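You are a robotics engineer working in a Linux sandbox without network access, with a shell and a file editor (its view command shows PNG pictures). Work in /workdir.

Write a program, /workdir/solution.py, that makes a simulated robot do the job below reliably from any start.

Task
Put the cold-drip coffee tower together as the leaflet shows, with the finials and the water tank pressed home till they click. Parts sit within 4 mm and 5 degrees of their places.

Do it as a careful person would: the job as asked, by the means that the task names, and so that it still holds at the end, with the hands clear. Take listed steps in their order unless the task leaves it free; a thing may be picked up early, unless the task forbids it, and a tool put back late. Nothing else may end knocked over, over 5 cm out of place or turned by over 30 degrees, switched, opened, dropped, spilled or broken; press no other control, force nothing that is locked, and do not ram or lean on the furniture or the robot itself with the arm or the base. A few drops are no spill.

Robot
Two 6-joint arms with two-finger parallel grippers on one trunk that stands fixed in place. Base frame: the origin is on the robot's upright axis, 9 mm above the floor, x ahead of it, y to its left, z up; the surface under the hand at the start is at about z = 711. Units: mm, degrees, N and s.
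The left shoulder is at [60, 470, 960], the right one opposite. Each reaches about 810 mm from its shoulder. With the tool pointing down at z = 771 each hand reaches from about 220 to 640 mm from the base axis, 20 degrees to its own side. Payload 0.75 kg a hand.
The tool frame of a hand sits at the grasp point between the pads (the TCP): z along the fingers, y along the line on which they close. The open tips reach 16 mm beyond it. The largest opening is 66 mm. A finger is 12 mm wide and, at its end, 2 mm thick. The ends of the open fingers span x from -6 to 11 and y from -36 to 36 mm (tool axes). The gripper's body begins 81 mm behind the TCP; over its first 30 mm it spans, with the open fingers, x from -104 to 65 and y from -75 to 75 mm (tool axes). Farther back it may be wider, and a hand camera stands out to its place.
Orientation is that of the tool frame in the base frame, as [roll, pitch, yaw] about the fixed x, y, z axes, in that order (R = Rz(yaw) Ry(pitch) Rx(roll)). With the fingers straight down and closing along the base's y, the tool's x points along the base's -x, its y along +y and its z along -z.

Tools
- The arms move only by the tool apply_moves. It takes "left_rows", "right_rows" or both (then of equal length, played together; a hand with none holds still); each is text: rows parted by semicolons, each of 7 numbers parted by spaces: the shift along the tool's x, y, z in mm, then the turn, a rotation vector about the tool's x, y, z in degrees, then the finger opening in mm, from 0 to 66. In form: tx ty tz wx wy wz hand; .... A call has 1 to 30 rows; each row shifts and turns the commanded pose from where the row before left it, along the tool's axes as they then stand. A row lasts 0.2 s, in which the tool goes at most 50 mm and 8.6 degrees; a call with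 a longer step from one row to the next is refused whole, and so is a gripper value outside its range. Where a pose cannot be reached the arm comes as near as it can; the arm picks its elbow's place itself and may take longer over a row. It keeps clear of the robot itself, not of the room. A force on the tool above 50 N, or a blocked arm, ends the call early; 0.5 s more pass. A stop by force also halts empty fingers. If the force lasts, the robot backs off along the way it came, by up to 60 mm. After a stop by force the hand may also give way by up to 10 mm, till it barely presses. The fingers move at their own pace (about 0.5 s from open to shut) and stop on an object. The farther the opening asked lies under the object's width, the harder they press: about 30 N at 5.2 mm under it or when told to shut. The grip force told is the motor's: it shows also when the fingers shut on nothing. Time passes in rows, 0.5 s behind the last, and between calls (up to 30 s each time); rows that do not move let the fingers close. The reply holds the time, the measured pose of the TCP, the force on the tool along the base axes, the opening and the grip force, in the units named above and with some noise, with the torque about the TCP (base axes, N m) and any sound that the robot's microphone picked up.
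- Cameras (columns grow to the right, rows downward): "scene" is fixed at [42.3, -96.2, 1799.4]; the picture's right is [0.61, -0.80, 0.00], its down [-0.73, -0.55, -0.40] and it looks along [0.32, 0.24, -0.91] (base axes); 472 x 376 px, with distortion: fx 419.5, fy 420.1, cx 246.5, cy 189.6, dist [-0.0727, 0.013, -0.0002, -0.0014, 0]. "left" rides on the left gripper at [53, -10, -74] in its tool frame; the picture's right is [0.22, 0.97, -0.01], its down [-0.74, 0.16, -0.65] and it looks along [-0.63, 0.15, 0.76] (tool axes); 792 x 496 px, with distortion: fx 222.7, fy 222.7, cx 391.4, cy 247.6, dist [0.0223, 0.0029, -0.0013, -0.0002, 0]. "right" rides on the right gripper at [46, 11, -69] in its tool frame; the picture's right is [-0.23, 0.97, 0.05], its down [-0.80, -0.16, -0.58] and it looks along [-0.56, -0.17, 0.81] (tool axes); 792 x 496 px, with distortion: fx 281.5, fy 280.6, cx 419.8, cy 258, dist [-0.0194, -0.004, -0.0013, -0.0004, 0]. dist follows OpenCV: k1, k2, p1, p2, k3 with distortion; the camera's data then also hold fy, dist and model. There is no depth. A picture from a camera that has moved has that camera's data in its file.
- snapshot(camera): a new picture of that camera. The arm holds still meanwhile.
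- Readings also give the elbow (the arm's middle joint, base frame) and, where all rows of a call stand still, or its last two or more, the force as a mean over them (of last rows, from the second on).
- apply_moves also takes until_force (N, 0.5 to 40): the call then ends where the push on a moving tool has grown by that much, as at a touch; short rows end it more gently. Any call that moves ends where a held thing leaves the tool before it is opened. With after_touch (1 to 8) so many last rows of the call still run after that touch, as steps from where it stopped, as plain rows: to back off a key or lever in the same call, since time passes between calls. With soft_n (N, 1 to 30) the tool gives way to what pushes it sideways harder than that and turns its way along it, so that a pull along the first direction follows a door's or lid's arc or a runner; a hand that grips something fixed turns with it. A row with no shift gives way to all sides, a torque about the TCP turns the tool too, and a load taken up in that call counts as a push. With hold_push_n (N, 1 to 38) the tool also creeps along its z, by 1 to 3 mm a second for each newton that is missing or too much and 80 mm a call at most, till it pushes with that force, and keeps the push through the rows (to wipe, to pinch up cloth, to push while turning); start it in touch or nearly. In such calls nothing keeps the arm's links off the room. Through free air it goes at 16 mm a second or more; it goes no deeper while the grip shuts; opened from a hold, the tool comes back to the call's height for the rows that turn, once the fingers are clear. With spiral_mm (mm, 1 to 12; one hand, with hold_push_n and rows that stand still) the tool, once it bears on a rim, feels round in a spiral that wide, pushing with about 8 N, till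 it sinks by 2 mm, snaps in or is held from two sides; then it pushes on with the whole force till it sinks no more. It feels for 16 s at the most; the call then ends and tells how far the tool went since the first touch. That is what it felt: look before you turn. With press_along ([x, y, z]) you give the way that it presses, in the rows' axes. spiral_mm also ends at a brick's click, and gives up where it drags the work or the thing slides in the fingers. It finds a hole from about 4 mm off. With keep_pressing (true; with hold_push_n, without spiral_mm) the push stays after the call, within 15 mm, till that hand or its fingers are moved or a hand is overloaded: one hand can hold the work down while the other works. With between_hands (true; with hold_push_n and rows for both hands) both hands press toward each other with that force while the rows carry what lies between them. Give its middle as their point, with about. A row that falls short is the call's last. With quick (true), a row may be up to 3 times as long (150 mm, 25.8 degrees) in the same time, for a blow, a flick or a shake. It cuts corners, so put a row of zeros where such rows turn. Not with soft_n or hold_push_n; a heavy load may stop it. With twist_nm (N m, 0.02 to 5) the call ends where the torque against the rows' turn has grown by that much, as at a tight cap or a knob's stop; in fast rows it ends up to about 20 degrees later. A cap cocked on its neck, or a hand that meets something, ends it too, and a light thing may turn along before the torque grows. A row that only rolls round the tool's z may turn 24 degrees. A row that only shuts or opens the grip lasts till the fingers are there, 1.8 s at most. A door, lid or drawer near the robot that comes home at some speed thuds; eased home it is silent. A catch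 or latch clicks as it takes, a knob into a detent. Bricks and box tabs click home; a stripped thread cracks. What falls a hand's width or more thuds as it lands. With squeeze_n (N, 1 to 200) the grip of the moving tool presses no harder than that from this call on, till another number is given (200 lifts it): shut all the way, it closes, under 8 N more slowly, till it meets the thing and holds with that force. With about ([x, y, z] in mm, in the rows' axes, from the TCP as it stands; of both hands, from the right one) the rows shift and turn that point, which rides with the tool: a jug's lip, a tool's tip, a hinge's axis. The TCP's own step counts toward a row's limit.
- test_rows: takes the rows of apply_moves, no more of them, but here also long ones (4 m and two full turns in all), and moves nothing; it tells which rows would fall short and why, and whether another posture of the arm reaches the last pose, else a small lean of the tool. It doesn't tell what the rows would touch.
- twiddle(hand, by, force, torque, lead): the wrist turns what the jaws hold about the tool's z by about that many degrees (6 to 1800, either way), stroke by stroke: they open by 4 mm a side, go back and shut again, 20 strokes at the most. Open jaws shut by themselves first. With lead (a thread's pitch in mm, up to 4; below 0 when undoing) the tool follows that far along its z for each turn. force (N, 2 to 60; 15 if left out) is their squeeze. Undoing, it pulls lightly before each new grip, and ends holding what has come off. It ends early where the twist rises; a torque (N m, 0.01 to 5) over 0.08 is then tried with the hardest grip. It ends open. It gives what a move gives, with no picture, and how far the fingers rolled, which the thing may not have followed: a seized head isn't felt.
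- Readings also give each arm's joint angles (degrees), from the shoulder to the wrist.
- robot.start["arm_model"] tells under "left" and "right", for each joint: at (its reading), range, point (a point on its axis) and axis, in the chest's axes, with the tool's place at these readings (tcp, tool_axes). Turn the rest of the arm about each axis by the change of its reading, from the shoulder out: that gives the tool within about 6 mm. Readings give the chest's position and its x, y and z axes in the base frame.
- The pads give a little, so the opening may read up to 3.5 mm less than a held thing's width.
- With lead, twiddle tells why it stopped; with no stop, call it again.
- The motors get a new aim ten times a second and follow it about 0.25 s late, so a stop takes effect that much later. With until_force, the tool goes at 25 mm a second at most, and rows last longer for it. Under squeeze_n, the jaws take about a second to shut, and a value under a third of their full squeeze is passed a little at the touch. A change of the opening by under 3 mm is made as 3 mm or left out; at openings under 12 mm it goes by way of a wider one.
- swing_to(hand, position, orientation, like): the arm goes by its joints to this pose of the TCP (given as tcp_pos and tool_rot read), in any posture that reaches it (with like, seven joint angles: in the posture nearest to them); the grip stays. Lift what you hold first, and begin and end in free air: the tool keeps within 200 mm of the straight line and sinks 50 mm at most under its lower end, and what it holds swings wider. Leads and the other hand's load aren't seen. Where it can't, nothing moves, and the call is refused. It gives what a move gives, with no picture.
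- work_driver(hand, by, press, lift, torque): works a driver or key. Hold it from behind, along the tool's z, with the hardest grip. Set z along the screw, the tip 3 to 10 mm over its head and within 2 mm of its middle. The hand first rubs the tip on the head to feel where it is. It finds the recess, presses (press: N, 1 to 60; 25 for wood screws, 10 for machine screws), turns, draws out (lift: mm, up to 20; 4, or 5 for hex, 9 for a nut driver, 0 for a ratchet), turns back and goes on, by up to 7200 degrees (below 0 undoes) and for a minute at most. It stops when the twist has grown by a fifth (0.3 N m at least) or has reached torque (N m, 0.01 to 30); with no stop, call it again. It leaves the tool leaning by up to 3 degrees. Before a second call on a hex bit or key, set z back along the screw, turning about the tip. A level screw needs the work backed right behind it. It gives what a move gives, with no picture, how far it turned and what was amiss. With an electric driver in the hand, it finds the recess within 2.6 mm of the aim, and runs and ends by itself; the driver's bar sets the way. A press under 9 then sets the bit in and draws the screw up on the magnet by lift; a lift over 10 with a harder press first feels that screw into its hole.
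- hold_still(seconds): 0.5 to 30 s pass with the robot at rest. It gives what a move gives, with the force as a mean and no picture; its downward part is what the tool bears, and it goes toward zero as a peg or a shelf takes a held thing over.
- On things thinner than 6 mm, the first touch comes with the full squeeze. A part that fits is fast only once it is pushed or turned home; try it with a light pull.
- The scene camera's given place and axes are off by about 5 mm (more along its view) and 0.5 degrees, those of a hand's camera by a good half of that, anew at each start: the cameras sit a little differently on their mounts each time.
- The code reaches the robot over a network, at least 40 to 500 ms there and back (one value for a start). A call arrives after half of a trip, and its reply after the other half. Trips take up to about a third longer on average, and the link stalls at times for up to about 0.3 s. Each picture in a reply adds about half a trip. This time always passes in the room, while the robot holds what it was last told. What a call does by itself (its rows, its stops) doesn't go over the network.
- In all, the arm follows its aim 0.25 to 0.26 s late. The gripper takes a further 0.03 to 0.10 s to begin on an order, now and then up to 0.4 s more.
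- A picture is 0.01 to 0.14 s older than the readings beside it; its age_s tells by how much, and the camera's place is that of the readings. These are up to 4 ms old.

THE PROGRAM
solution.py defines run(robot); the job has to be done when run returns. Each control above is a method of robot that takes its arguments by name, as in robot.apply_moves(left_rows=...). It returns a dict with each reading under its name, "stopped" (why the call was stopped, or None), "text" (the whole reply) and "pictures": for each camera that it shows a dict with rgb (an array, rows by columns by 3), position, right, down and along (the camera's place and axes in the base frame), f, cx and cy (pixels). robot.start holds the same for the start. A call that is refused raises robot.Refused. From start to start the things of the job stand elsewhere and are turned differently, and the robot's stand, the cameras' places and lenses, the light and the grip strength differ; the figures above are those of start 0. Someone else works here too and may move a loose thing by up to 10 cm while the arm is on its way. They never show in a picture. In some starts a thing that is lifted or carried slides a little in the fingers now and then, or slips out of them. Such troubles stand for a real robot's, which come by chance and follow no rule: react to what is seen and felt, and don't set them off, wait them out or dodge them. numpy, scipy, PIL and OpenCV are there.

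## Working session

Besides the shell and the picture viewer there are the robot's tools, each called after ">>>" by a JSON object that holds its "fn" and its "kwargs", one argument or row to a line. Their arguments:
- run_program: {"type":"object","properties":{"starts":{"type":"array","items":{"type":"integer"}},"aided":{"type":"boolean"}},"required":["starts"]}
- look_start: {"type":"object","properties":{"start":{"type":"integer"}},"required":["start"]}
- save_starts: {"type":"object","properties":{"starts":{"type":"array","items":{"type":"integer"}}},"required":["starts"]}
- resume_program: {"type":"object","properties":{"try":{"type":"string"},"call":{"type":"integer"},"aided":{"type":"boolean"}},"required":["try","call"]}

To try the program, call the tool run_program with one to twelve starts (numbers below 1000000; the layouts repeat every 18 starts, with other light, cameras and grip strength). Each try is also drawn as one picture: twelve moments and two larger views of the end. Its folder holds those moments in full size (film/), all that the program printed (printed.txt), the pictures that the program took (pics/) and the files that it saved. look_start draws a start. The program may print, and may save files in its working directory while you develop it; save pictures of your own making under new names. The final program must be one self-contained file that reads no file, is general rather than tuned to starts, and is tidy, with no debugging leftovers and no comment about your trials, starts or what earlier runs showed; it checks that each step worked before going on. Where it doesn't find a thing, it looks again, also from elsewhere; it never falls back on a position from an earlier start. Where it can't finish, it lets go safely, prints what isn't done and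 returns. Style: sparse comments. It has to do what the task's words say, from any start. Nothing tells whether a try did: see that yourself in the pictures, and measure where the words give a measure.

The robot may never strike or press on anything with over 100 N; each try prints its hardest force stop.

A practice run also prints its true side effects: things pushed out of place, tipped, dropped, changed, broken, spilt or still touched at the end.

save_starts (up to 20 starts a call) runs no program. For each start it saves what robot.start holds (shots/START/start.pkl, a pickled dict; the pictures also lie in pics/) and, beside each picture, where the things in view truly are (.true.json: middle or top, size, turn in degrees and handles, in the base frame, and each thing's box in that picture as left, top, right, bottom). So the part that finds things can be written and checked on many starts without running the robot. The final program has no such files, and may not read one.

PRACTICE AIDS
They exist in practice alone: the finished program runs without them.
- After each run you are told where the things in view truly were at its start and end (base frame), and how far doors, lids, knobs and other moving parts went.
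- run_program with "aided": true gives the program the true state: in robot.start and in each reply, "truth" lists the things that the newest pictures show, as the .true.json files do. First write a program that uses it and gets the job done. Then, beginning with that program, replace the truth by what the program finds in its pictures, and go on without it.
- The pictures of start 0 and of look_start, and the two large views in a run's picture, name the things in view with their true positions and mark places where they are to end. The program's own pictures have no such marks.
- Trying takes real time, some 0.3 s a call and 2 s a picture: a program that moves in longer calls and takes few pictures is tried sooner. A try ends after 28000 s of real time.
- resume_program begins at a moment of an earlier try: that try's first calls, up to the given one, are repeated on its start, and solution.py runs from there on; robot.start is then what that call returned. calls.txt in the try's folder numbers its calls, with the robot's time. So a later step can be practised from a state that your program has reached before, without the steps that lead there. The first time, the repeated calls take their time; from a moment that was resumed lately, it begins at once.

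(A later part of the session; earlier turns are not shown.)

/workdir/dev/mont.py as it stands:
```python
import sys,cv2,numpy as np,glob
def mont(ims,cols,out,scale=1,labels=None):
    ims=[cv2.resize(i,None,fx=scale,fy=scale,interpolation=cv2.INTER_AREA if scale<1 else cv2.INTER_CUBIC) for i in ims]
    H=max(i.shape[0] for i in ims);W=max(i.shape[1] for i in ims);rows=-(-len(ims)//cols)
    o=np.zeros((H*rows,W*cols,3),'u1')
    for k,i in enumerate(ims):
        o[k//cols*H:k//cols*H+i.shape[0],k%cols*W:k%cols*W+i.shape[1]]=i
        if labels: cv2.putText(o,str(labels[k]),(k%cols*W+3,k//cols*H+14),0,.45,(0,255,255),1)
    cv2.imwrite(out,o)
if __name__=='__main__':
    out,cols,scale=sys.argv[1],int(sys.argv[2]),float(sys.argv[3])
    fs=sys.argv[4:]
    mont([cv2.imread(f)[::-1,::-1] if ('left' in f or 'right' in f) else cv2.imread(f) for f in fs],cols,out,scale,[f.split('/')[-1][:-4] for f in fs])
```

>>> {"fn": "run_program", "kwargs": {
  "starts": [97,99,104,107,108,109,110,111,112,113,114,116]
}}

```text
start 97: the simulator could not run this start; take another

start 99: the program ran to its end; ended at 1194 s after 882 calls; force stops 0; side effects: none; picture: runs/034_start99/film.png
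truly, at the start (base frame, mm): tower base middle [403.0, 14.0, 723.0], turned -87.0 degrees; cork coaster middle [321.0, -321.0, 717.0], turned -84.0 degrees; coffee beaker middle [553.0, 361.0, 746.0], turned -157.0 degrees; long tower post middle [490.0, 291.0, 791.0], turned -85.0 degrees; short tower post middle [417.0, 176.0, 773.0], turned -78.0 degrees; long tower post middle [494.0, 242.0, 791.0], turned -85.0 degrees; short tower post middle [402.0, 246.0, 773.0], turned -76.0 degrees; long tower post middle [498.0, 193.0, 791.0], turned -85.0 degrees; short tower post middle [400.0, 283.0, 773.0], turned -85.0 degrees; filter shelf middle [425.0, -176.0, 716.0], turned -105.0 degrees; valve shelf middle [279.0, -191.0, 716.0], turned -86.0 degrees; grounds cup middle [284.0, 265.0, 743.0], turned -98.0 degrees; steel sieve middle [360.0, 485.0, 732.0], turned -178.0 degrees; drip spreader middle [336.0, -402.0, 720.0], turned -4.0 degrees; drip valve middle [316.0, 181.0, 734.0], turned -174.0 degrees; tank lid middle [477.0, -373.0, 725.0], turned -135.0 degrees
truly, at the end (base frame, mm): tower base middle [403.0, 14.0, 723.0], turned -87.0 degrees; cork coaster middle [403.0, 15.0, 738.0], turned 159.0 degrees; coffee beaker middle [404.0, 14.0, 778.0], turned -139.0 degrees; long tower post middle [371.0, 63.0, 789.0], turned -98.0 degrees; short tower post middle [461.0, 17.0, 893.0], turned -120.0 degrees; long tower post middle [376.0, -38.0, 789.0], turned 163.0 degrees; short tower post middle [376.0, -38.0, 893.0], turned 151.0 degrees; long tower post middle [461.0, 17.0, 789.0], turned -129.0 degrees; short tower post middle [371.0, 63.0, 893.0], turned -37.0 degrees; filter shelf middle [396.0, 1.0, 836.0], turned 153.0 degrees; valve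 shelf middle [396.0, 0.0, 928.0], turned 153.0 degrees; grounds cup middle [402.0, 14.0, 855.0], turned -24.0 degrees; drip spreader middle [403.0, 14.0, 889.0], turned 135.0 degrees; drip valve middle [402.0, 13.0, 931.0], turned -127.0 degrees; tank lid middle [402.0, 13.0, 1029.0], turned -27.0 degrees; brass finial middle [371.0, 63.0, 942.0], turned -136.0 degrees
The tower is complete.

start 104: the simulator could not run this start; take another

start 107: the program ran to its end; ended at 1487 s after 992 calls; force stops 2, the hardest at 66 N; side effects: none; picture: runs/034_start107/film.png
truly, at the start (base frame, mm): tower base middle [309.0, -83.0, 723.0], turned 126.0 degrees; cork coaster middle [330.0, -503.0, 717.0], turned 82.0 degrees; coffee beaker middle [254.0, 343.0, 745.0], turned -154.0 degrees; long tower post middle [483.0, 196.0, 791.0], turned -92.0 degrees; short tower post middle [390.0, 100.0, 773.0], turned -92.0 degrees; long tower post middle [481.0, 147.0, 791.0], turned -92.0 degrees; short tower post middle [391.0, 149.0, 773.0], turned -92.0 degrees; long tower post middle [480.0, 97.0, 791.0], turned -92.0 degrees; short tower post middle [393.0, 199.0, 773.0], turned -92.0 degrees; filter shelf middle [419.0, -275.0, 716.0], turned -71.0 degrees; valve shelf middle [263.0, -274.0, 716.0], turned 80.0 degrees; grounds cup middle [297.0, 218.0, 742.0], turned 113.0 degrees; steel sieve middle [326.0, 116.0, 732.0], turned -80.0 degrees; drip spreader middle [541.0, -434.0, 719.0], turned 127.0 degrees; drip valve middle [572.0, 339.0, 734.0], turned -77.0 degrees; tank lid middle [474.0, -101.0, 724.0], turned 16.0 degrees
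truly, at the end (base frame, mm): tower base middle [309.0, -82.0, 723.0], turned 126.0 degrees; cork coaster middle [310.0, -83.0, 738.0], turned 73.0 degrees; coffee beaker middle [310.0, -84.0, 778.0], turned -73.0 degrees; long tower post middle [303.0, -24.0, 789.0], turned -100.0 degrees; short tower post middle [363.0, -107.0, 894.0], turned -146.0 degrees; long tower post middle [261.0, -117.0, 789.0], turned 170.0 degrees; short tower post middle [261.0, -117.0, 894.0], turned 168.0 degrees; long tower post middle [363.0, -106.0, 789.0], turned -161.0 degrees; short tower post middle [303.0, -24.0, 894.0], turned -55.0 degrees; filter shelf middle [323.0, -89.0, 837.0], turned -114.0 degrees; valve shelf middle [308.0, -69.0, 930.0], turned 6.0 degrees; grounds cup middle [310.0, -83.0, 856.0], turned 147.0 degrees; drip spreader middle [310.0, -82.0, 889.0], turned -152.0 degrees; drip valve middle [310.0, -84.0, 933.0], turned -55.0 degrees; tank lid middle [309.0, -84.0, 1031.0], turned -29.0 degrees; brass finial middle [303.0, -24.0, 943.0], turned -129.0 degrees
The tower is complete.

start 108: the program ran to its end; ended at 1510 s after 1043 calls; force stops 0; side effects: none; picture: runs/034_start108/film.png
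truly, at the start (base frame, mm): tower base middle [432.0, 189.0, 724.0], turned -33.0 degrees; cork coaster middle [533.0, -153.0, 717.0], turned 105.0 degrees; coffee beaker middle [331.0, 564.0, 750.0], turned -91.0 degrees; long tower post middle [543.0, 441.0, 802.0], turned -97.0 degrees; short tower post middle [433.0, 365.0, 781.0], turned -102.0 degrees; long tower post middle [536.0, 385.0, 802.0], turned -97.0 degrees; short tower post middle [440.0, 417.0, 781.0], turned -80.0 degrees; long tower post middle [529.0, 330.0, 802.0], turned -97.0 degrees; short tower post middle [472.0, 438.0, 781.0], turned -99.0 degrees; filter shelf middle [428.0, -44.0, 716.0], turned 164.0 degrees; valve shelf middle [253.0, -10.0, 716.0], turned -93.0 degrees; grounds cup middle [283.0, 443.0, 746.0], turned 50.0 degrees; steel sieve middle [256.0, 300.0, 734.0], turned 68.0 degrees; drip spreader middle [311.0, -159.0, 720.0], turned 86.0 degrees; drip valve middle [484.0, 625.0, 737.0], turned 171.0 degrees; tank lid middle [417.0, -304.0, 726.0], turned -33.0 degrees
truly, at the end (base frame, mm): tower base middle [432.0, 189.0, 724.0], turned -33.0 degrees; cork coaster middle [432.0, 190.0, 741.0], turned -123.0 degrees; long tower post middle [366.0, 193.0, 799.0], turned -40.0 degrees; short tower post middle [462.0, 130.0, 917.0], turned 179.0 degrees; long tower post middle [462.0, 130.0, 799.0], turned 169.0 degrees; short tower post middle [366.0, 193.0, 917.0], turned -72.0 degrees; filter shelf middle [440.0, 175.0, 853.0], turned -153.0 degrees; valve shelf middle [415.0, 190.0, 958.0], turned 87.0 degrees; drip valve middle [431.0, 189.0, 961.0], turned 168.0 degrees; tank lid middle [431.0, 190.0, 1072.0], turned 158.0 degrees; brass finial middle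 [366.0, 193.0, 973.0], turned -114.0 degrees; brass finial middle [469.0, 245.0, 973.0], turned 133.0 degrees; brass finial middle [462.0, 130.0, 973.0], turned -144.0 degrees; water tank middle [431.0, 189.0, 1018.0], turned -39.0 degrees; bird perch middle [332.0, -702.0, 752.0], turned -7.0 degrees
The tower is complete.

start 109: the program ran to its end; ended at 1779 s after 1025 calls; force stops 0; side effects: none; picture: runs/034_start109/film.png
truly, at the start (base frame, mm): tower base middle [411.0, 18.0, 732.0], turned -88.0 degrees; cork coaster middle [405.0, -382.0, 725.0], turned -139.0 degrees; coffee beaker middle [334.0, 333.0, 755.0], turned -111.0 degrees; long tower post middle [570.0, 255.0, 804.0], turned -101.0 degrees; short tower post middle [456.0, 185.0, 784.0], turned -82.0 degrees; long tower post middle [561.0, 203.0, 804.0], turned -101.0 degrees; short tower post middle [472.0, 220.0, 784.0], turned -101.0 degrees; long tower post middle [551.0, 152.0, 804.0], turned -101.0 degrees; short tower post middle [482.0, 271.0, 784.0], turned -101.0 degrees; filter shelf middle [404.0, -239.0, 724.0], turned -115.0 degrees; valve shelf middle [249.0, -175.0, 724.0], turned -87.0 degrees; grounds cup middle [264.0, 90.0, 752.0], turned 18.0 degrees; steel sieve middle [345.0, 177.0, 741.0], turned 21.0 degrees; drip spreader middle [523.0, -245.0, 728.0], turned 78.0 degrees; drip valve middle [319.0, 410.0, 743.0], turned -168.0 degrees; tank lid middle [282.0, -368.0, 733.0], turned 81.0 degrees
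truly, at the end (base frame, mm): tower base middle [411.0, 18.0, 732.0], turned -88.0 degrees; cork coaster middle [411.0, 18.0, 747.0], turned 161.0 degrees; coffee beaker middle [412.0, 19.0, 789.0], turned 131.0 degrees; long tower post middle [378.0, 70.0, 802.0], turned -15.0 degrees; short tower post middle [473.0, 19.0, 912.0], turned -140.0 degrees; long tower post middle [382.0, -37.0, 802.0], turned 179.0 degrees; short tower post middle [382.0, -37.0, 912.0], turned 173.0 degrees; long tower post middle [473.0, 20.0, 802.0], turned -150.0 degrees; short tower post middle [378.0, 70.0, 912.0], turned 173.0 degrees; filter shelf middle [403.0, 3.0, 852.0], turned 152.0 degrees; valve shelf middle [404.0, 3.0, 950.0], turned 152.0 degrees; grounds cup middle [411.0, 17.0, 872.0], turned 80.0 degrees; drip valve middle [411.0, 16.0, 953.0], turned 58.0 degrees; tank lid middle [411.0, 17.0, 1057.0], turned -7.0 degrees; brass finial middle [382.0, -37.0, 964.0], turned -134.0 degrees; brass finial middle [473.0, 19.0, 964.0], turned -59.0 degrees
The tower is complete.

start 110: the program ran to its end; ended at 1535 s after 935 calls; force stops 0; side effects: none; picture: runs/034_start110/film.png
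truly, at the start (base frame, mm): tower base middle [342.0, -107.0, 736.0], turned -114.0 degrees; cork coaster middle [350.0, -455.0, 729.0], turned -115.0 degrees; coffee beaker middle [542.0, -144.0, 760.0], turned -135.0 degrees; long tower post middle [519.0, 162.0, 809.0], turned -99.0 degrees; short tower post middle [414.0, 72.0, 789.0], turned -99.0 degrees; long tower post middle [511.0, 110.0, 809.0], turned -99.0 degrees; short tower post middle [411.0, 114.0, 789.0], turned -95.0 degrees; long tower post middle [503.0, 58.0, 809.0], turned -99.0 degrees; short tower post middle [429.0, 163.0, 789.0], turned -110.0 degrees; filter shelf middle [375.0, -315.0, 728.0], turned 93.0 degrees; valve shelf middle [232.0, -321.0, 728.0], turned -98.0 degrees; grounds cup middle [286.0, 51.0, 757.0], turned 33.0 degrees; steel sieve middle [301.0, 231.0, 745.0], turned 113.0 degrees; drip spreader middle [212.0, -490.0, 732.0], turned -4.0 degrees; drip valve middle [441.0, 218.0, 748.0], turned -79.0 degrees; tank lid middle [538.0, -516.0, 738.0], turned 111.0 degrees
truly, at the end (base frame, mm): tower base middle [342.0, -107.0, 736.0], turned -114.0 degrees; cork coaster middle [343.0, -107.0, 752.0], turned -110.0 degrees; coffee beaker middle [343.0, -107.0, 794.0], turned -84.0 degrees; short tower post middle [400.0, -134.0, 918.0], turned -94.0 degrees; long tower post middle [291.0, -144.0, 807.0], turned -169.0 degrees; short tower post middle [291.0, -144.0, 918.0], turned -179.0 degrees; long tower post middle [400.0, -133.0, 807.0], turned -155.0 degrees; short tower post middle [336.0, -45.0, 918.0], turned -179.0 degrees; filter shelf middle [330.0, -117.0, 857.0], turned 126.0 degrees; valve shelf middle [357.0, -114.0, 957.0], turned -114.0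 degrees; grounds cup middle [343.0, -107.0, 878.0], turned 9.0 degrees; drip spreader middle [344.0, -107.0, 914.0], turned -58.0 degrees; drip valve middle [343.0, -108.0, 960.0], turned -163.0 degrees; tank lid middle [342.0, -108.0, 1064.0], turned 121.0 degrees; brass finial middle [291.0, -144.0, 971.0], turned 52.0 degrees; brass finial middle [336.0, -45.0, 971.0], turned -159.0 degrees
The tower is complete.

start 111: the program ran to its end; ended at 1258 s after 982 calls; force stops 0; side effects: none; picture: runs/034_start111/film.png
truly, at the start (base frame, mm): tower base middle [347.0, 1.0, 723.0], turned -151.0 degrees; cork coaster middle [360.0, -335.0, 716.0], turned 19.0 degrees; coffee beaker middle [273.0, 275.0, 747.0], turned -26.0 degrees; long tower post middle [502.0, 263.0, 797.0], turned -95.0 degrees; short tower post middle [403.0, 165.0, 777.0], turned -95.0 degrees; long tower post middle [497.0, 210.0, 797.0], turned -95.0 degrees; short tower post middle [398.0, 228.0, 777.0], turned -105.0 degrees; long tower post middle [493.0, 157.0, 797.0], turned -95.0 degrees; short tower post middle [422.0, 258.0, 777.0], turned -98.0 degrees; filter shelf middle [228.0, -188.0, 715.0], turned -87.0 degrees; valve shelf middle [403.0, -213.0, 715.0], turned -109.0 degrees; grounds cup middle [556.0, 129.0, 744.0], turned 151.0 degrees; steel sieve middle [284.0, 377.0, 732.0], turned -37.0 degrees; drip spreader middle [209.0, -396.0, 719.0], turned 21.0 degrees; drip valve middle [449.0, 433.0, 727.0], turned -6.0 degrees; tank lid middle [455.0, -316.0, 725.0], turned 56.0 degrees
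truly, at the end (base frame, mm): tower base middle [347.0, 1.0, 723.0], turned -151.0 degrees; cork coaster middle [348.0, 2.0, 739.0], turned -176.0 degrees; coffee beaker middle [348.0, 2.0, 782.0], turned 63.0 degrees; long tower post middle [284.0, 3.0, 794.0], turned 174.0 degrees; short tower post middle [378.0, -54.0, 906.0], turned -155.0 degrees; long tower post middle [380.0, 56.0, 794.0], turned -156.0 degrees; short tower post middle [380.0, 56.0, 906.0], turned 179.0 degrees; long tower post middle [378.0, -54.0, 794.0], turned -156.0 degrees; short tower post middle [284.0, 3.0, 906.0], turned 171.0 degrees; filter shelf middle [355.0, -12.0, 845.0], turned -151.0 degrees; valve shelf middle [355.0, -12.0, 945.0], turned -151.0 degrees; grounds cup middle [347.0, 2.0, 865.0], turned 120.0 degrees; drip spreader middle [347.0, 2.0, 902.0], turned -55.0 degrees; drip valve middle [348.0, 1.0, 948.0], turned -170.0 degrees; tank lid middle [348.0, 2.0, 1053.0], turned 11.0 degrees; brass finial middle [380.0, 56.0, 959.0], turned 95.0 degrees
The tower is complete.

start 112: the program ran to its end; ended at 1534 s after 1043 calls; force stops 1, the hardest at 50 N; side effects: none; picture: runs/034_start112/film.png
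truly, at the start (base frame, mm): tower base middle [401.0, 112.0, 741.0], turned 79.0 degrees; cork coaster middle [210.0, -237.0, 734.0], turned -117.0 degrees; coffee beaker middle [229.0, 483.0, 765.0], turned -19.0 degrees; long tower post middle [505.0, 374.0, 814.0], turned -95.0 degrees; short tower post middle [406.0, 277.0, 794.0], turned -95.0 degrees; long tower post middle [500.0, 321.0, 814.0], turned -95.0 degrees; short tower post middle [411.0, 345.0, 794.0], turned -112.0 degrees; long tower post middle [495.0, 268.0, 814.0], turned -95.0 degrees; short tower post middle [419.0, 395.0, 794.0], turned -101.0 degrees; filter shelf middle [257.0, -53.0, 733.0], turned -18.0 degrees; valve shelf middle [399.0, -98.0, 733.0], turned 37.0 degrees; grounds cup middle [331.0, 364.0, 762.0], turned 139.0 degrees; steel sieve middle [261.0, 175.0, 750.0], turned -15.0 degrees; drip spreader middle [381.0, -267.0, 737.0], turned -115.0 degrees; drip valve middle [456.0, 588.0, 753.0], turned 56.0 degrees; tank lid middle [638.0, -222.0, 742.0], turned -147.0 degrees
truly, at the end (base frame, mm): tower base middle [399.0, 109.0, 741.0], turned 80.0 degrees; long tower post middle [337.0, 119.0, 812.0], turned -135.0 degrees; short tower post middle [421.0, 50.0, 923.0], turned -165.0 degrees; short tower post middle [438.0, 157.0, 923.0], turned 155.0 degrees; long tower post middle [421.0, 50.0, 812.0], turned -180.0 degrees; short tower post middle [337.0, 119.0, 923.0], turned 145.0 degrees; filter shelf middle [383.0, 112.0, 862.0], turned 80.0 degrees; valve shelf middle [404.0, 94.0, 962.0], turned -160.0 degrees; grounds cup middle [399.0, 109.0, 883.0], turned 61.0 degrees; drip spreader middle [399.0, 110.0, 919.0], turned -3.0 degrees; drip valve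 middle [399.0, 108.0, 965.0], turned 47.0 degrees; tank lid middle [398.0, 108.0, 1070.0], turned -68.0 degrees; brass finial middle [337.0, 119.0, 977.0], turned 29.0 degrees; brass finial middle [421.0, 50.0, 977.0], turned -176.0 degrees; brass finial middle [438.0, 157.0, 977.0], turned 20.0 degrees; water tank middle [399.0, 108.0, 1019.0], turned 62.0 degrees
The tower is complete.

start 113: the program ran to its end; ended at 1469 s after 1150 calls; force stops 0; side effects: none; picture: runs/034_start113/film.png
truly, at the start (base frame, mm): tower base middle [409.0, 162.0, 731.0], turned -103.0 degrees; cork coaster middle [225.0, -208.0, 724.0], turned -156.0 degrees; coffee beaker middle [630.0, 590.0, 757.0], turned -125.0 degrees; long tower post middle [561.0, 432.0, 809.0], turned -101.0 degrees; short tower post middle [451.0, 339.0, 788.0], turned -101.0 degrees; long tower post middle [550.0, 377.0, 809.0], turned -101.0 degrees; short tower post middle [473.0, 403.0, 788.0], turned -110.0 degrees; long tower post middle [540.0, 322.0, 809.0], turned -101.0 degrees; short tower post middle [483.0, 439.0, 788.0], turned -101.0 degrees; filter shelf middle [446.0, -38.0, 723.0], turned 104.0 degrees; valve shelf middle [254.0, -26.0, 723.0], turned -128.0 degrees; grounds cup middle [355.0, 314.0, 753.0], turned 61.0 degrees; steel sieve middle [269.0, 164.0, 741.0], turned -135.0 degrees; drip spreader middle [351.0, -161.0, 727.0], turned -83.0 degrees; drip valve middle [291.0, 416.0, 744.0], turned 121.0 degrees; tank lid middle [575.0, -184.0, 733.0], turned -42.0 degrees
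truly, at the end (base frame, mm): tower base middle [409.0, 162.0, 731.0], turned -103.0 degrees; cork coaster middle [408.0, 162.0, 748.0], turned 148.0 degrees; coffee beaker middle [409.0, 163.0, 793.0], turned -139.0 degrees; long tower post middle [390.0, 225.0, 807.0], turned 156.0 degrees; short tower post middle [475.0, 147.0, 925.0], turned -174.0 degrees; long tower post middle [364.0, 113.0, 807.0], turned -143.0 degrees; short tower post middle [364.0, 113.0, 925.0], turned 162.0 degrees; long tower post middle [475.0, 147.0, 807.0], turned -159.0 degrees; short tower post middle [390.0, 225.0, 925.0], turned 156.0 degrees; filter shelf middle [426.0, 158.0, 860.0], turned -103.0 degrees; valve shelf middle [426.0, 157.0, 966.0], turned -103.0 degrees; grounds cup middle [409.0, 162.0, 882.0], turned 137.0 degrees; drip valve middle [410.0, 160.0, 969.0], turned -177.0 degrees; tank lid middle [409.0, 160.0, 1081.0], turned 20.0 degrees; brass finial middle [364.0, 113.0, 981.0], turned 109.0 degrees; brass finial middle [475.0, 147.0, 981.0], turned 39.0 degrees
The tower is complete.

start 114: the program ran to its end; ended at 1368 s after 1031 calls; force stops 0; side effects: none; picture: runs/034_start114/film.png
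truly, at the start (base frame, mm): tower base middle [426.0, 65.0, 732.0], turned -36.0 degrees; cork coaster middle [274.0, -459.0, 725.0], turned -52.0 degrees; coffee beaker middle [337.0, 491.0, 757.0], turned 20.0 degrees; long tower post middle [476.0, 315.0, 809.0], turned -85.0 degrees; short tower post middle [384.0, 203.0, 788.0], turned -77.0 degrees; long tower post middle [481.0, 260.0, 809.0], turned -85.0 degrees; short tower post middle [398.0, 239.0, 788.0], turned -94.0 degrees; long tower post middle [485.0, 204.0, 809.0], turned -85.0 degrees; short tower post middle [387.0, 292.0, 788.0], turned -94.0 degrees; filter shelf middle [444.0, -138.0, 724.0], turned -99.0 degrees; valve shelf middle [276.0, -152.0, 724.0], turned -80.0 degrees; grounds cup middle [296.0, 325.0, 754.0], turned -18.0 degrees; steel sieve middle [296.0, 398.0, 742.0], turned 176.0 degrees; drip spreader middle [281.0, -307.0, 727.0], turned -119.0 degrees; drip valve middle [223.0, 205.0, 744.0], turned -6.0 degrees; tank lid middle [504.0, -283.0, 733.0], turned -24.0 degrees
truly, at the end (base frame, mm): tower base middle [426.0, 65.0, 732.0], turned -36.0 degrees; cork coaster middle [425.0, 65.0, 748.0], turned -148.0 degrees; coffee beaker middle [425.0, 64.0, 793.0], turned -151.0 degrees; long tower post middle [360.0, 72.0, 807.0], turned -31.0 degrees; short tower post middle [453.0, 4.0, 924.0], turned -143.0 degrees; long tower post middle [465.0, 119.0, 807.0], turned 179.0 degrees; short tower post middle [465.0, 118.0, 924.0], turned -161.0 degrees; long tower post middle [453.0, 4.0, 807.0], turned 180.0 degrees; short tower post middle [359.0, 71.0, 924.0], turned 164.0 degrees; filter shelf middle [433.0, 49.0, 860.0], turned -156.0 degrees; valve shelf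 middle [435.0, 77.0, 965.0], turned -36.0 degrees; grounds cup middle [426.0, 64.0, 881.0], turned 37.0 degrees; drip spreader middle [426.0, 64.0, 919.0], turned 156.0 degrees; drip valve middle [426.0, 64.0, 968.0], turned 93.0 degrees; tank lid middle [426.0, 65.0, 1079.0], turned 1.0 degrees; brass finial middle [453.0, 4.0, 980.0], turned 135.0 degrees
The tower is complete.

start 116: the simulator could not run this start; take another
```

```bash
cd /workdir; ls runs/034_start107 runs/034_start107/film; head -5 runs/034_start107/calls.txt; grep -v -E '^[0-9]+ [0-9.]+ s (apply_moves|snapshot|swing_to|hold_still)$' runs/034_*/calls.txt | head -20; ls runs/034_start107/pics | sort -n | tail -6; cat runs/034_start107/pics/$(ls runs/034_start107/pics | sort -n | grep json | tail -1); cat runs/034_start107/printed.txt
```

```text
runs/034_start107:
calls.txt
film
film.png
pics
printed.txt
solution.py

runs/034_start107/film:
00_0s.png
01_35s.png
02_82s.png
03_154s.png
04_246s.png
05_345s.png
06_531s.png
07_731s.png
08_902s.png
09_1059s.png
10_1306s.png
11_1487s.png
1 1.9 s swing_to
2 3.9 s swing_to
3 5.6 s swing_to
4 6.8 s hold_still
5 7.0 s snapshot
1046_right.json
1046_right.png
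1050_left.json
1050_left.png
1051_right.json
1051_right.png
{"position": [265.2, -160.1, 1121.2], "right": [-0.7903, 0.6114, 0.0415], "down": [0.2984, 0.3248, 0.8975], "along": [0.5352, 0.7216, -0.439], "f": 237.1, "cx": 380.9, "cy": 257.7, "fy": 236.5, "dist": [-0.0346, 0.0083, -0.0003, 0.002, 0], "model": "radial", "age_s": 0.033}The tower is complete.
```

View /workdir/runs/034_start107/film.png

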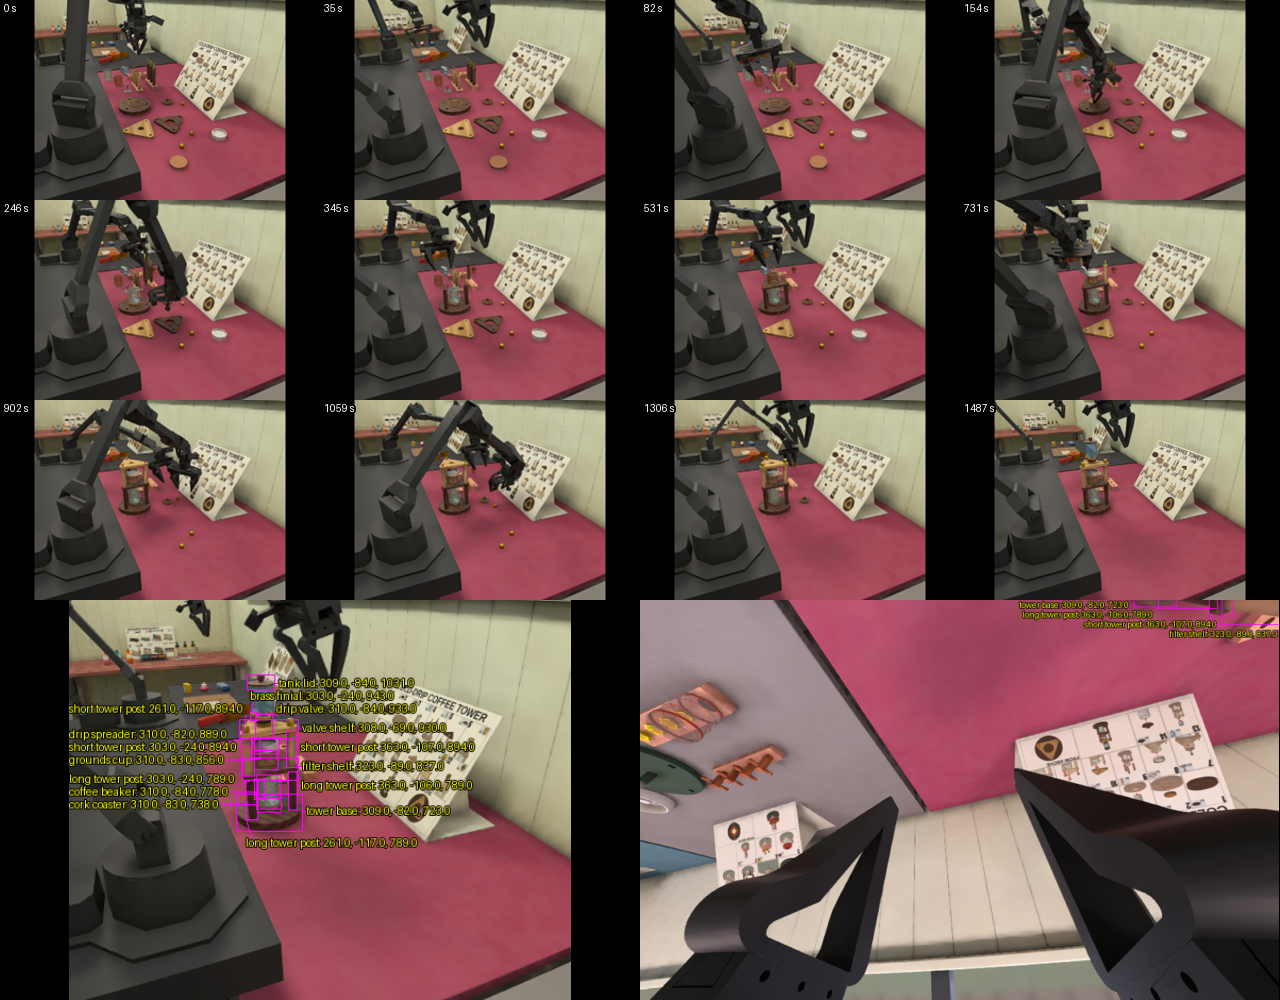

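```bash
cd /workdir && fs=""; for s in 99 107 108 109 110 111 112 113 114; do d=runs/034_start$s/pics; for f in $(ls $d | grep png | sort -n | tail -2); do cp $d/$f v/e${s}_$f; fs="$fs v/e${s}_$f"; done; done; python3 dev/mont.py v/m.png 4 0.6 $fs; rm $fs
cd runs/034_start107/pics; ls | grep png | sort -n | awk -F_ '$1>640' | tr '\n' ' '; awk '$2>860 && $2<1320' ../calls.txt | awk '{printf "%s:%d%s ", $1,$2,substr($4,1,2)}'
```

```text
642_left.png 643_right.png 645_left.png 646_right.png 657_left.png 658_right.png 662_left.png 663_right.png 668_right.png 672_left.png 676_right.png 679_left.png 684_right.png 687_left.png 690_right.png 739_left.png 743_right.png 746_left.png 749_right.png 753_left.png 756_right.png 761_left.png 767_right.png 770_left.png 774_right.png 779_right.png 781_right.png 789_right.png 796_left.png 797_right.png 799_left.png 800_right.png 820_left.png 821_right.png 826_right.png 828_right.png 836_right.png 841_left.png 842_right.png 844_left.png 845_right.png 868_left.png 869_right.png 875_right.png 877_right.png 886_right.png 891_left.png 892_right.png 894_left.png 895_right.png 919_left.png 920_right.png 924_left.png 926_left.png 936_left.png 942_left.png 943_right.png 945_left.png 946_right.png 957_left.png 958_right.png 962_left.png 963_right.png 969_left.png 971_left.png 979_left.png 984_left.png 985_right.png 987_left.png 988_right.png 1009_left.png 1010_right.png 1017_right.png 1019_right.png 1028_right.png 1034_left.png 1035_right.png 1037_left.png 1038_right.png 1045_left.png 1046_right.png 1050_left.png 1051_right.png 594:860sn 595:860sn 596:862ap 597:863ap 598:864ap 599:865ap 600:866ap 601:867ap 602:869ap 603:870ap 604:871ap 605:872ap 606:872sn 607:873sn 608:875ap 609:877ap 610:879ap 611:879sn 612:880sn 613:884sw 614:885sw 615:887sw 616:888ho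 617:888sn 618:890ap 619:893sw 620:895ho 621:895sn 622:902ap 623:903ho 624:903sn 625:909ap 626:910ho 627:911sn 628:915ap 629:917sw 630:918sw 631:920ho 632:920sn 633:922sw 634:923ho 635:923sn 636:925sw 637:926ho 638:926sn 639:954ap 640:956sw 641:958ap 642:964ap 643:967sw 644:969sw 645:971ap 646:972ap 647:973ap 648:974ap 649:976ap 650:977ap 651:978ap 652:979ap 653:980ap 654:981ap 655:982ap 656:983ap 657:985ap 658:986ap 659:987ap 660:988ap 661:989ap 662:990ap 663:991ap 664:993ap 665:994ap 666:995ap 667:996ap 668:997ap 669:998ap 670:999ap 671:1001ap 672:1002ap 673:1003ap 674:1004ap 675:1005ap 676:1006ap 677:1007ap 678:1009ap 679:1010ap 680:1012ap 681:1018ap 682:1019ap 683:1021sw 684:1023ho 685:1023sn 686:1025sw 687:1026sw 688:1028ho 689:1028sn 690:1031sw 691:1032ho 692:1032sn 693:1035sw 694:1036ho 695:1037sn 696:1044ap 697:1045sw 698:1047ho 699:1047sn 700:1049sw 701:1050ho 702:1050sn 703:1056ap 704:1058sw 705:1059ho 706:1059sn 707:1065ap 708:1067sw 709:1068sw 710:1070sw 711:1071ho 712:1071sn 713:1073sw 714:1074ho 715:1074sn 716:1078ap 717:1080sw 718:1081ho 719:1081sn 720:1094ap 721:1096sw 722:1099sw 723:1100ho 724:1100sn 725:1102ap 726:1102sn 727:1104ap 728:1105ap 729:1106ap 730:1107ap 731:1108ap 732:1110ap 733:1112ap 734:1112sn 735:1117ap 736:1122ap 737:1123sw 738:1125sw 739:1127ho 740:1127sn 741:1127sn 742:1130ap 743:1130sn 744:1130sn 745:1132ap 746:1133ap 747:1134ap 748:1136ap 749:1137ap 750:1138ap 751:1139ap 752:1140ap 753:1141ap 754:1143ap 755:1144ap 756:1145ap 757:1147ap 758:1148ap 759:1150ap 760:1152ap 761:1153ap 762:1155ap 763:1157ap 764:1157sn 765:1157sn 766:1161sw 767:1163sw 768:1164sw 769:1166ho 770:1166sn 771:1168ap 772:1168sn 773:1169ap 774:1170ap 775:1172ap 776:1173ap 777:1174ap 778:1176ap 779:1176sn 780:1179sw 781:1181sw 782:1183sw 783:1184ho 784:1185sn 785:1185sn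 786:1188ap 787:1188sn 788:1188sn 789:1190ap 790:1191ap 791:1192ap 792:1194ap 793:1195ap 794:1196ap 795:1197ap 796:1198ap 797:1199ap 798:1200ap 799:1202ap 800:1203ap 801:1205ap 802:1206ap 803:1207ap 804:1209ap 805:1210ap 806:1212ap 807:1213ap 808:1214ap 809:1217ap 810:1218ap 811:1219sn 812:1219sn 813:1223sw 814:1224ap 815:1226sw 816:1228sw 817:1229ho 818:1229sn 819:1231ap 820:1231sn 821:1232ap 822:1234ap 823:1235ap 824:1236ap 825:1237ap 826:1238ap 827:1240ap 828:1241sn 829:1244sw 830:1246sw 831:1248sw 832:1250ho 833:1250sn 834:1250sn 835:1253ap 836:1253sn 837:1253sn 838:1255ap 839:1256ap 840:1258ap 841:1259ap 842:1260ap 843:1261ap 844:1262ap 845:1263ap 846:1265ap 847:1266ap 848:1267ap 849:1268ap 850:1270ap 851:1271ap 852:1272ap 853:1274ap 854:1275ap 855:1276ap 856:1279ap 857:1280ap 858:1281ap 859:1284ap 860:1285ap 861:1285sn 862:1286sn 863:1289sw 864:1291sw 865:1292ho 866:1293sn 867:1294ap 868:1294sn 869:1296ap 870:1297ap 871:1298ap 872:1299ap 873:1300ap 874:1301ap 875:1303ap 876:1305ap 877:1306sn 878:1313ap 
```

View /workdir/v/m.png

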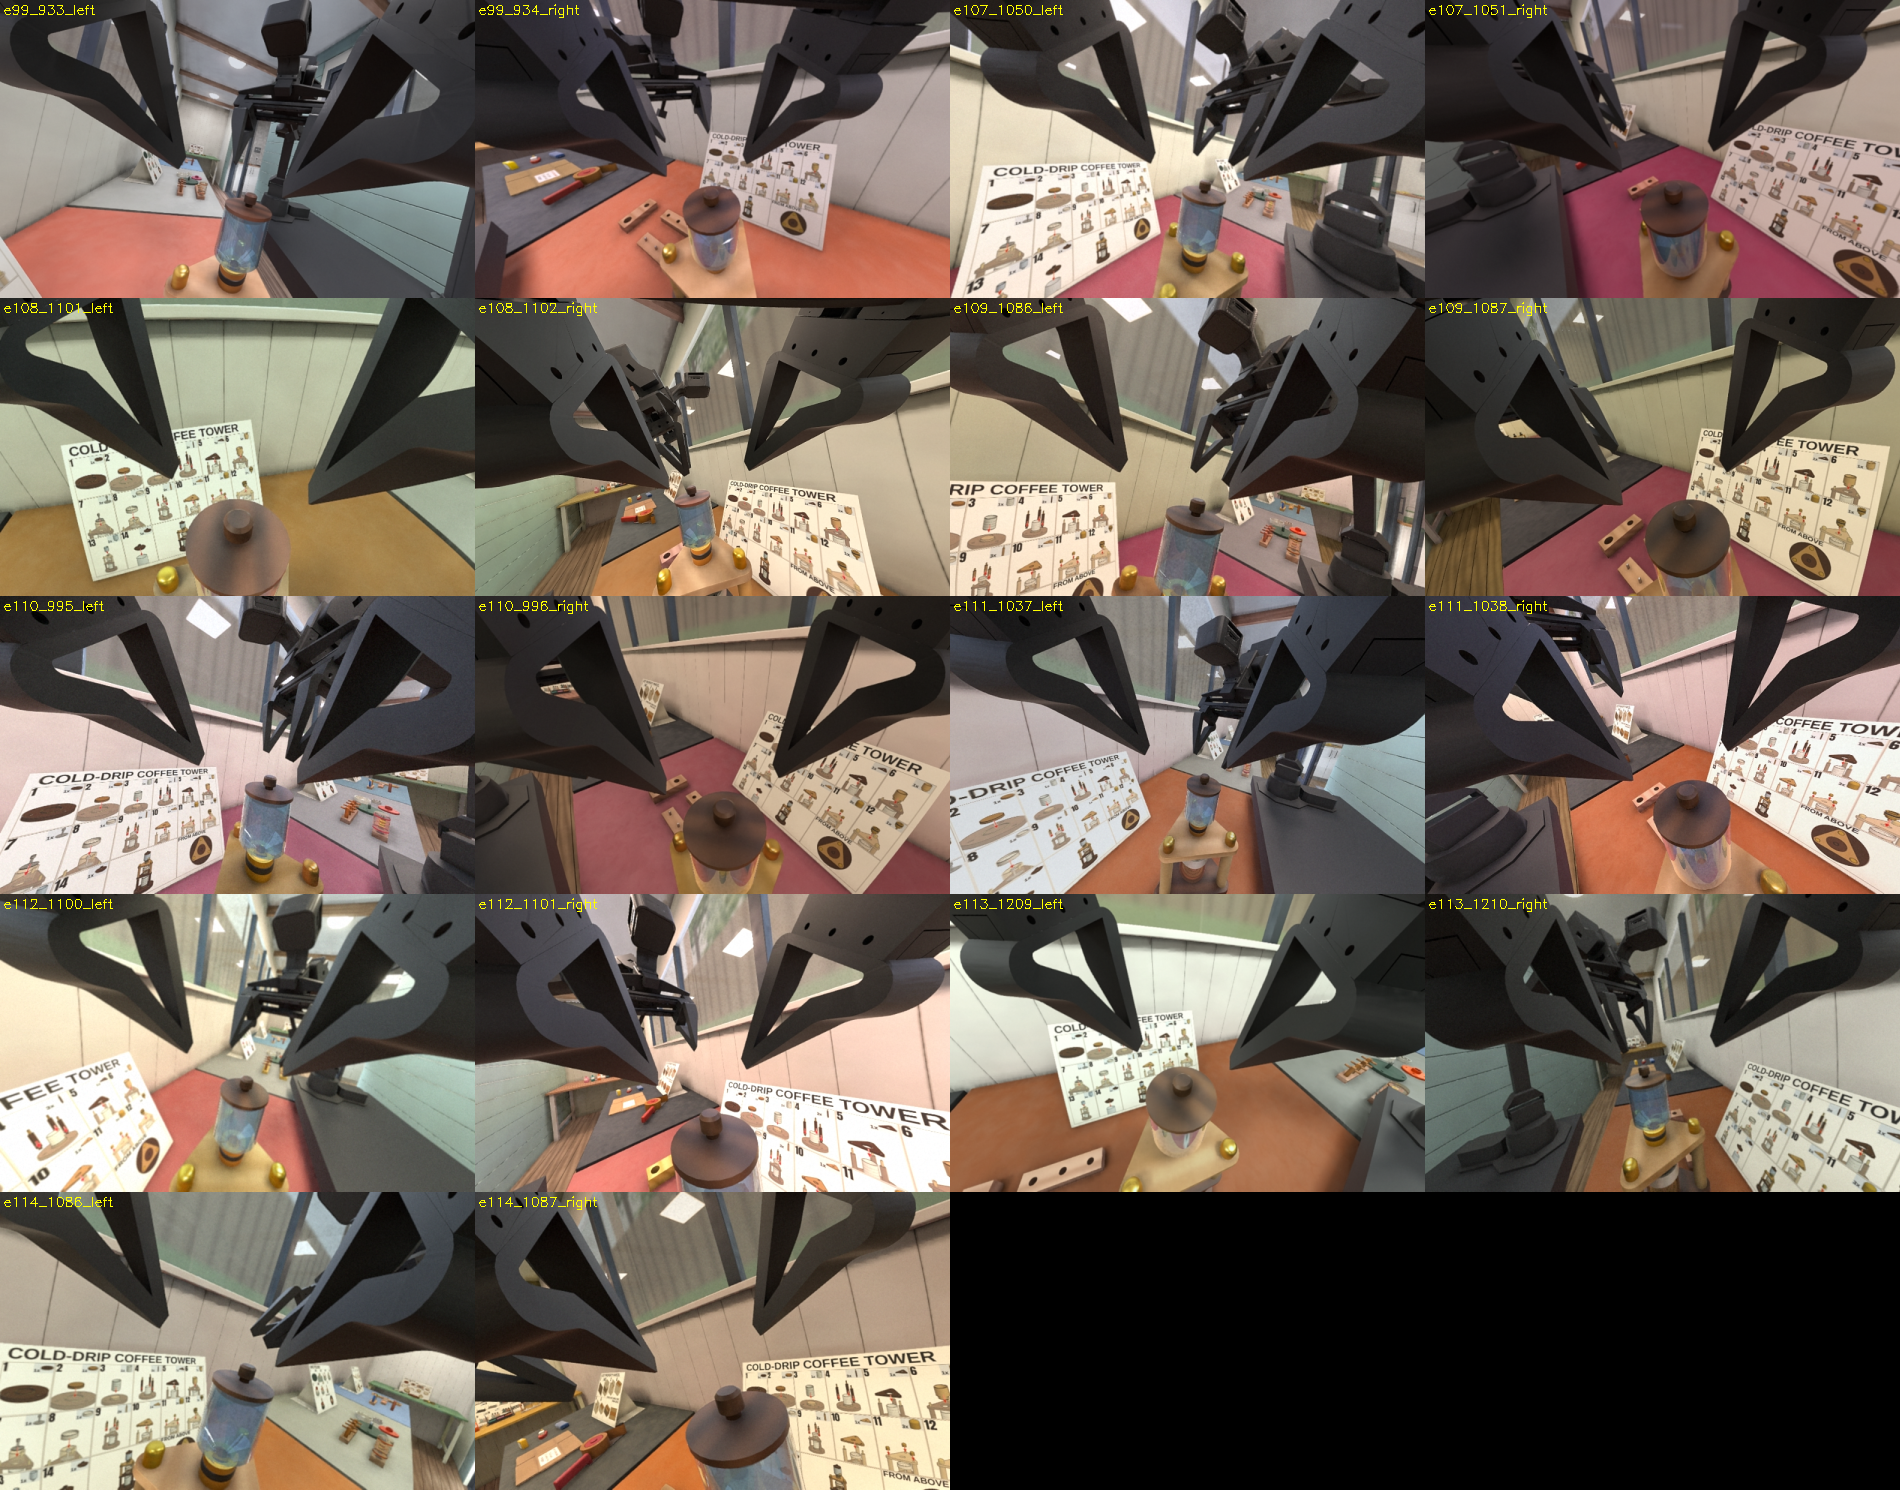

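```bash
cd /workdir/runs/034_start107/pics; python3 /workdir/dev/mont.py /workdir/v/m.png 4 0.6 663_right.png 668_right.png 672_left.png 676_right.png 679_left.png 684_right.png 687_left.png 690_right.png 739_left.png 743_right.png 746_left.png 749_right.png 753_left.png 756_right.png 761_left.png 767_right.png 770_left.png 774_right.png 779_right.png 781_right.png
```

```text
(no output)
```

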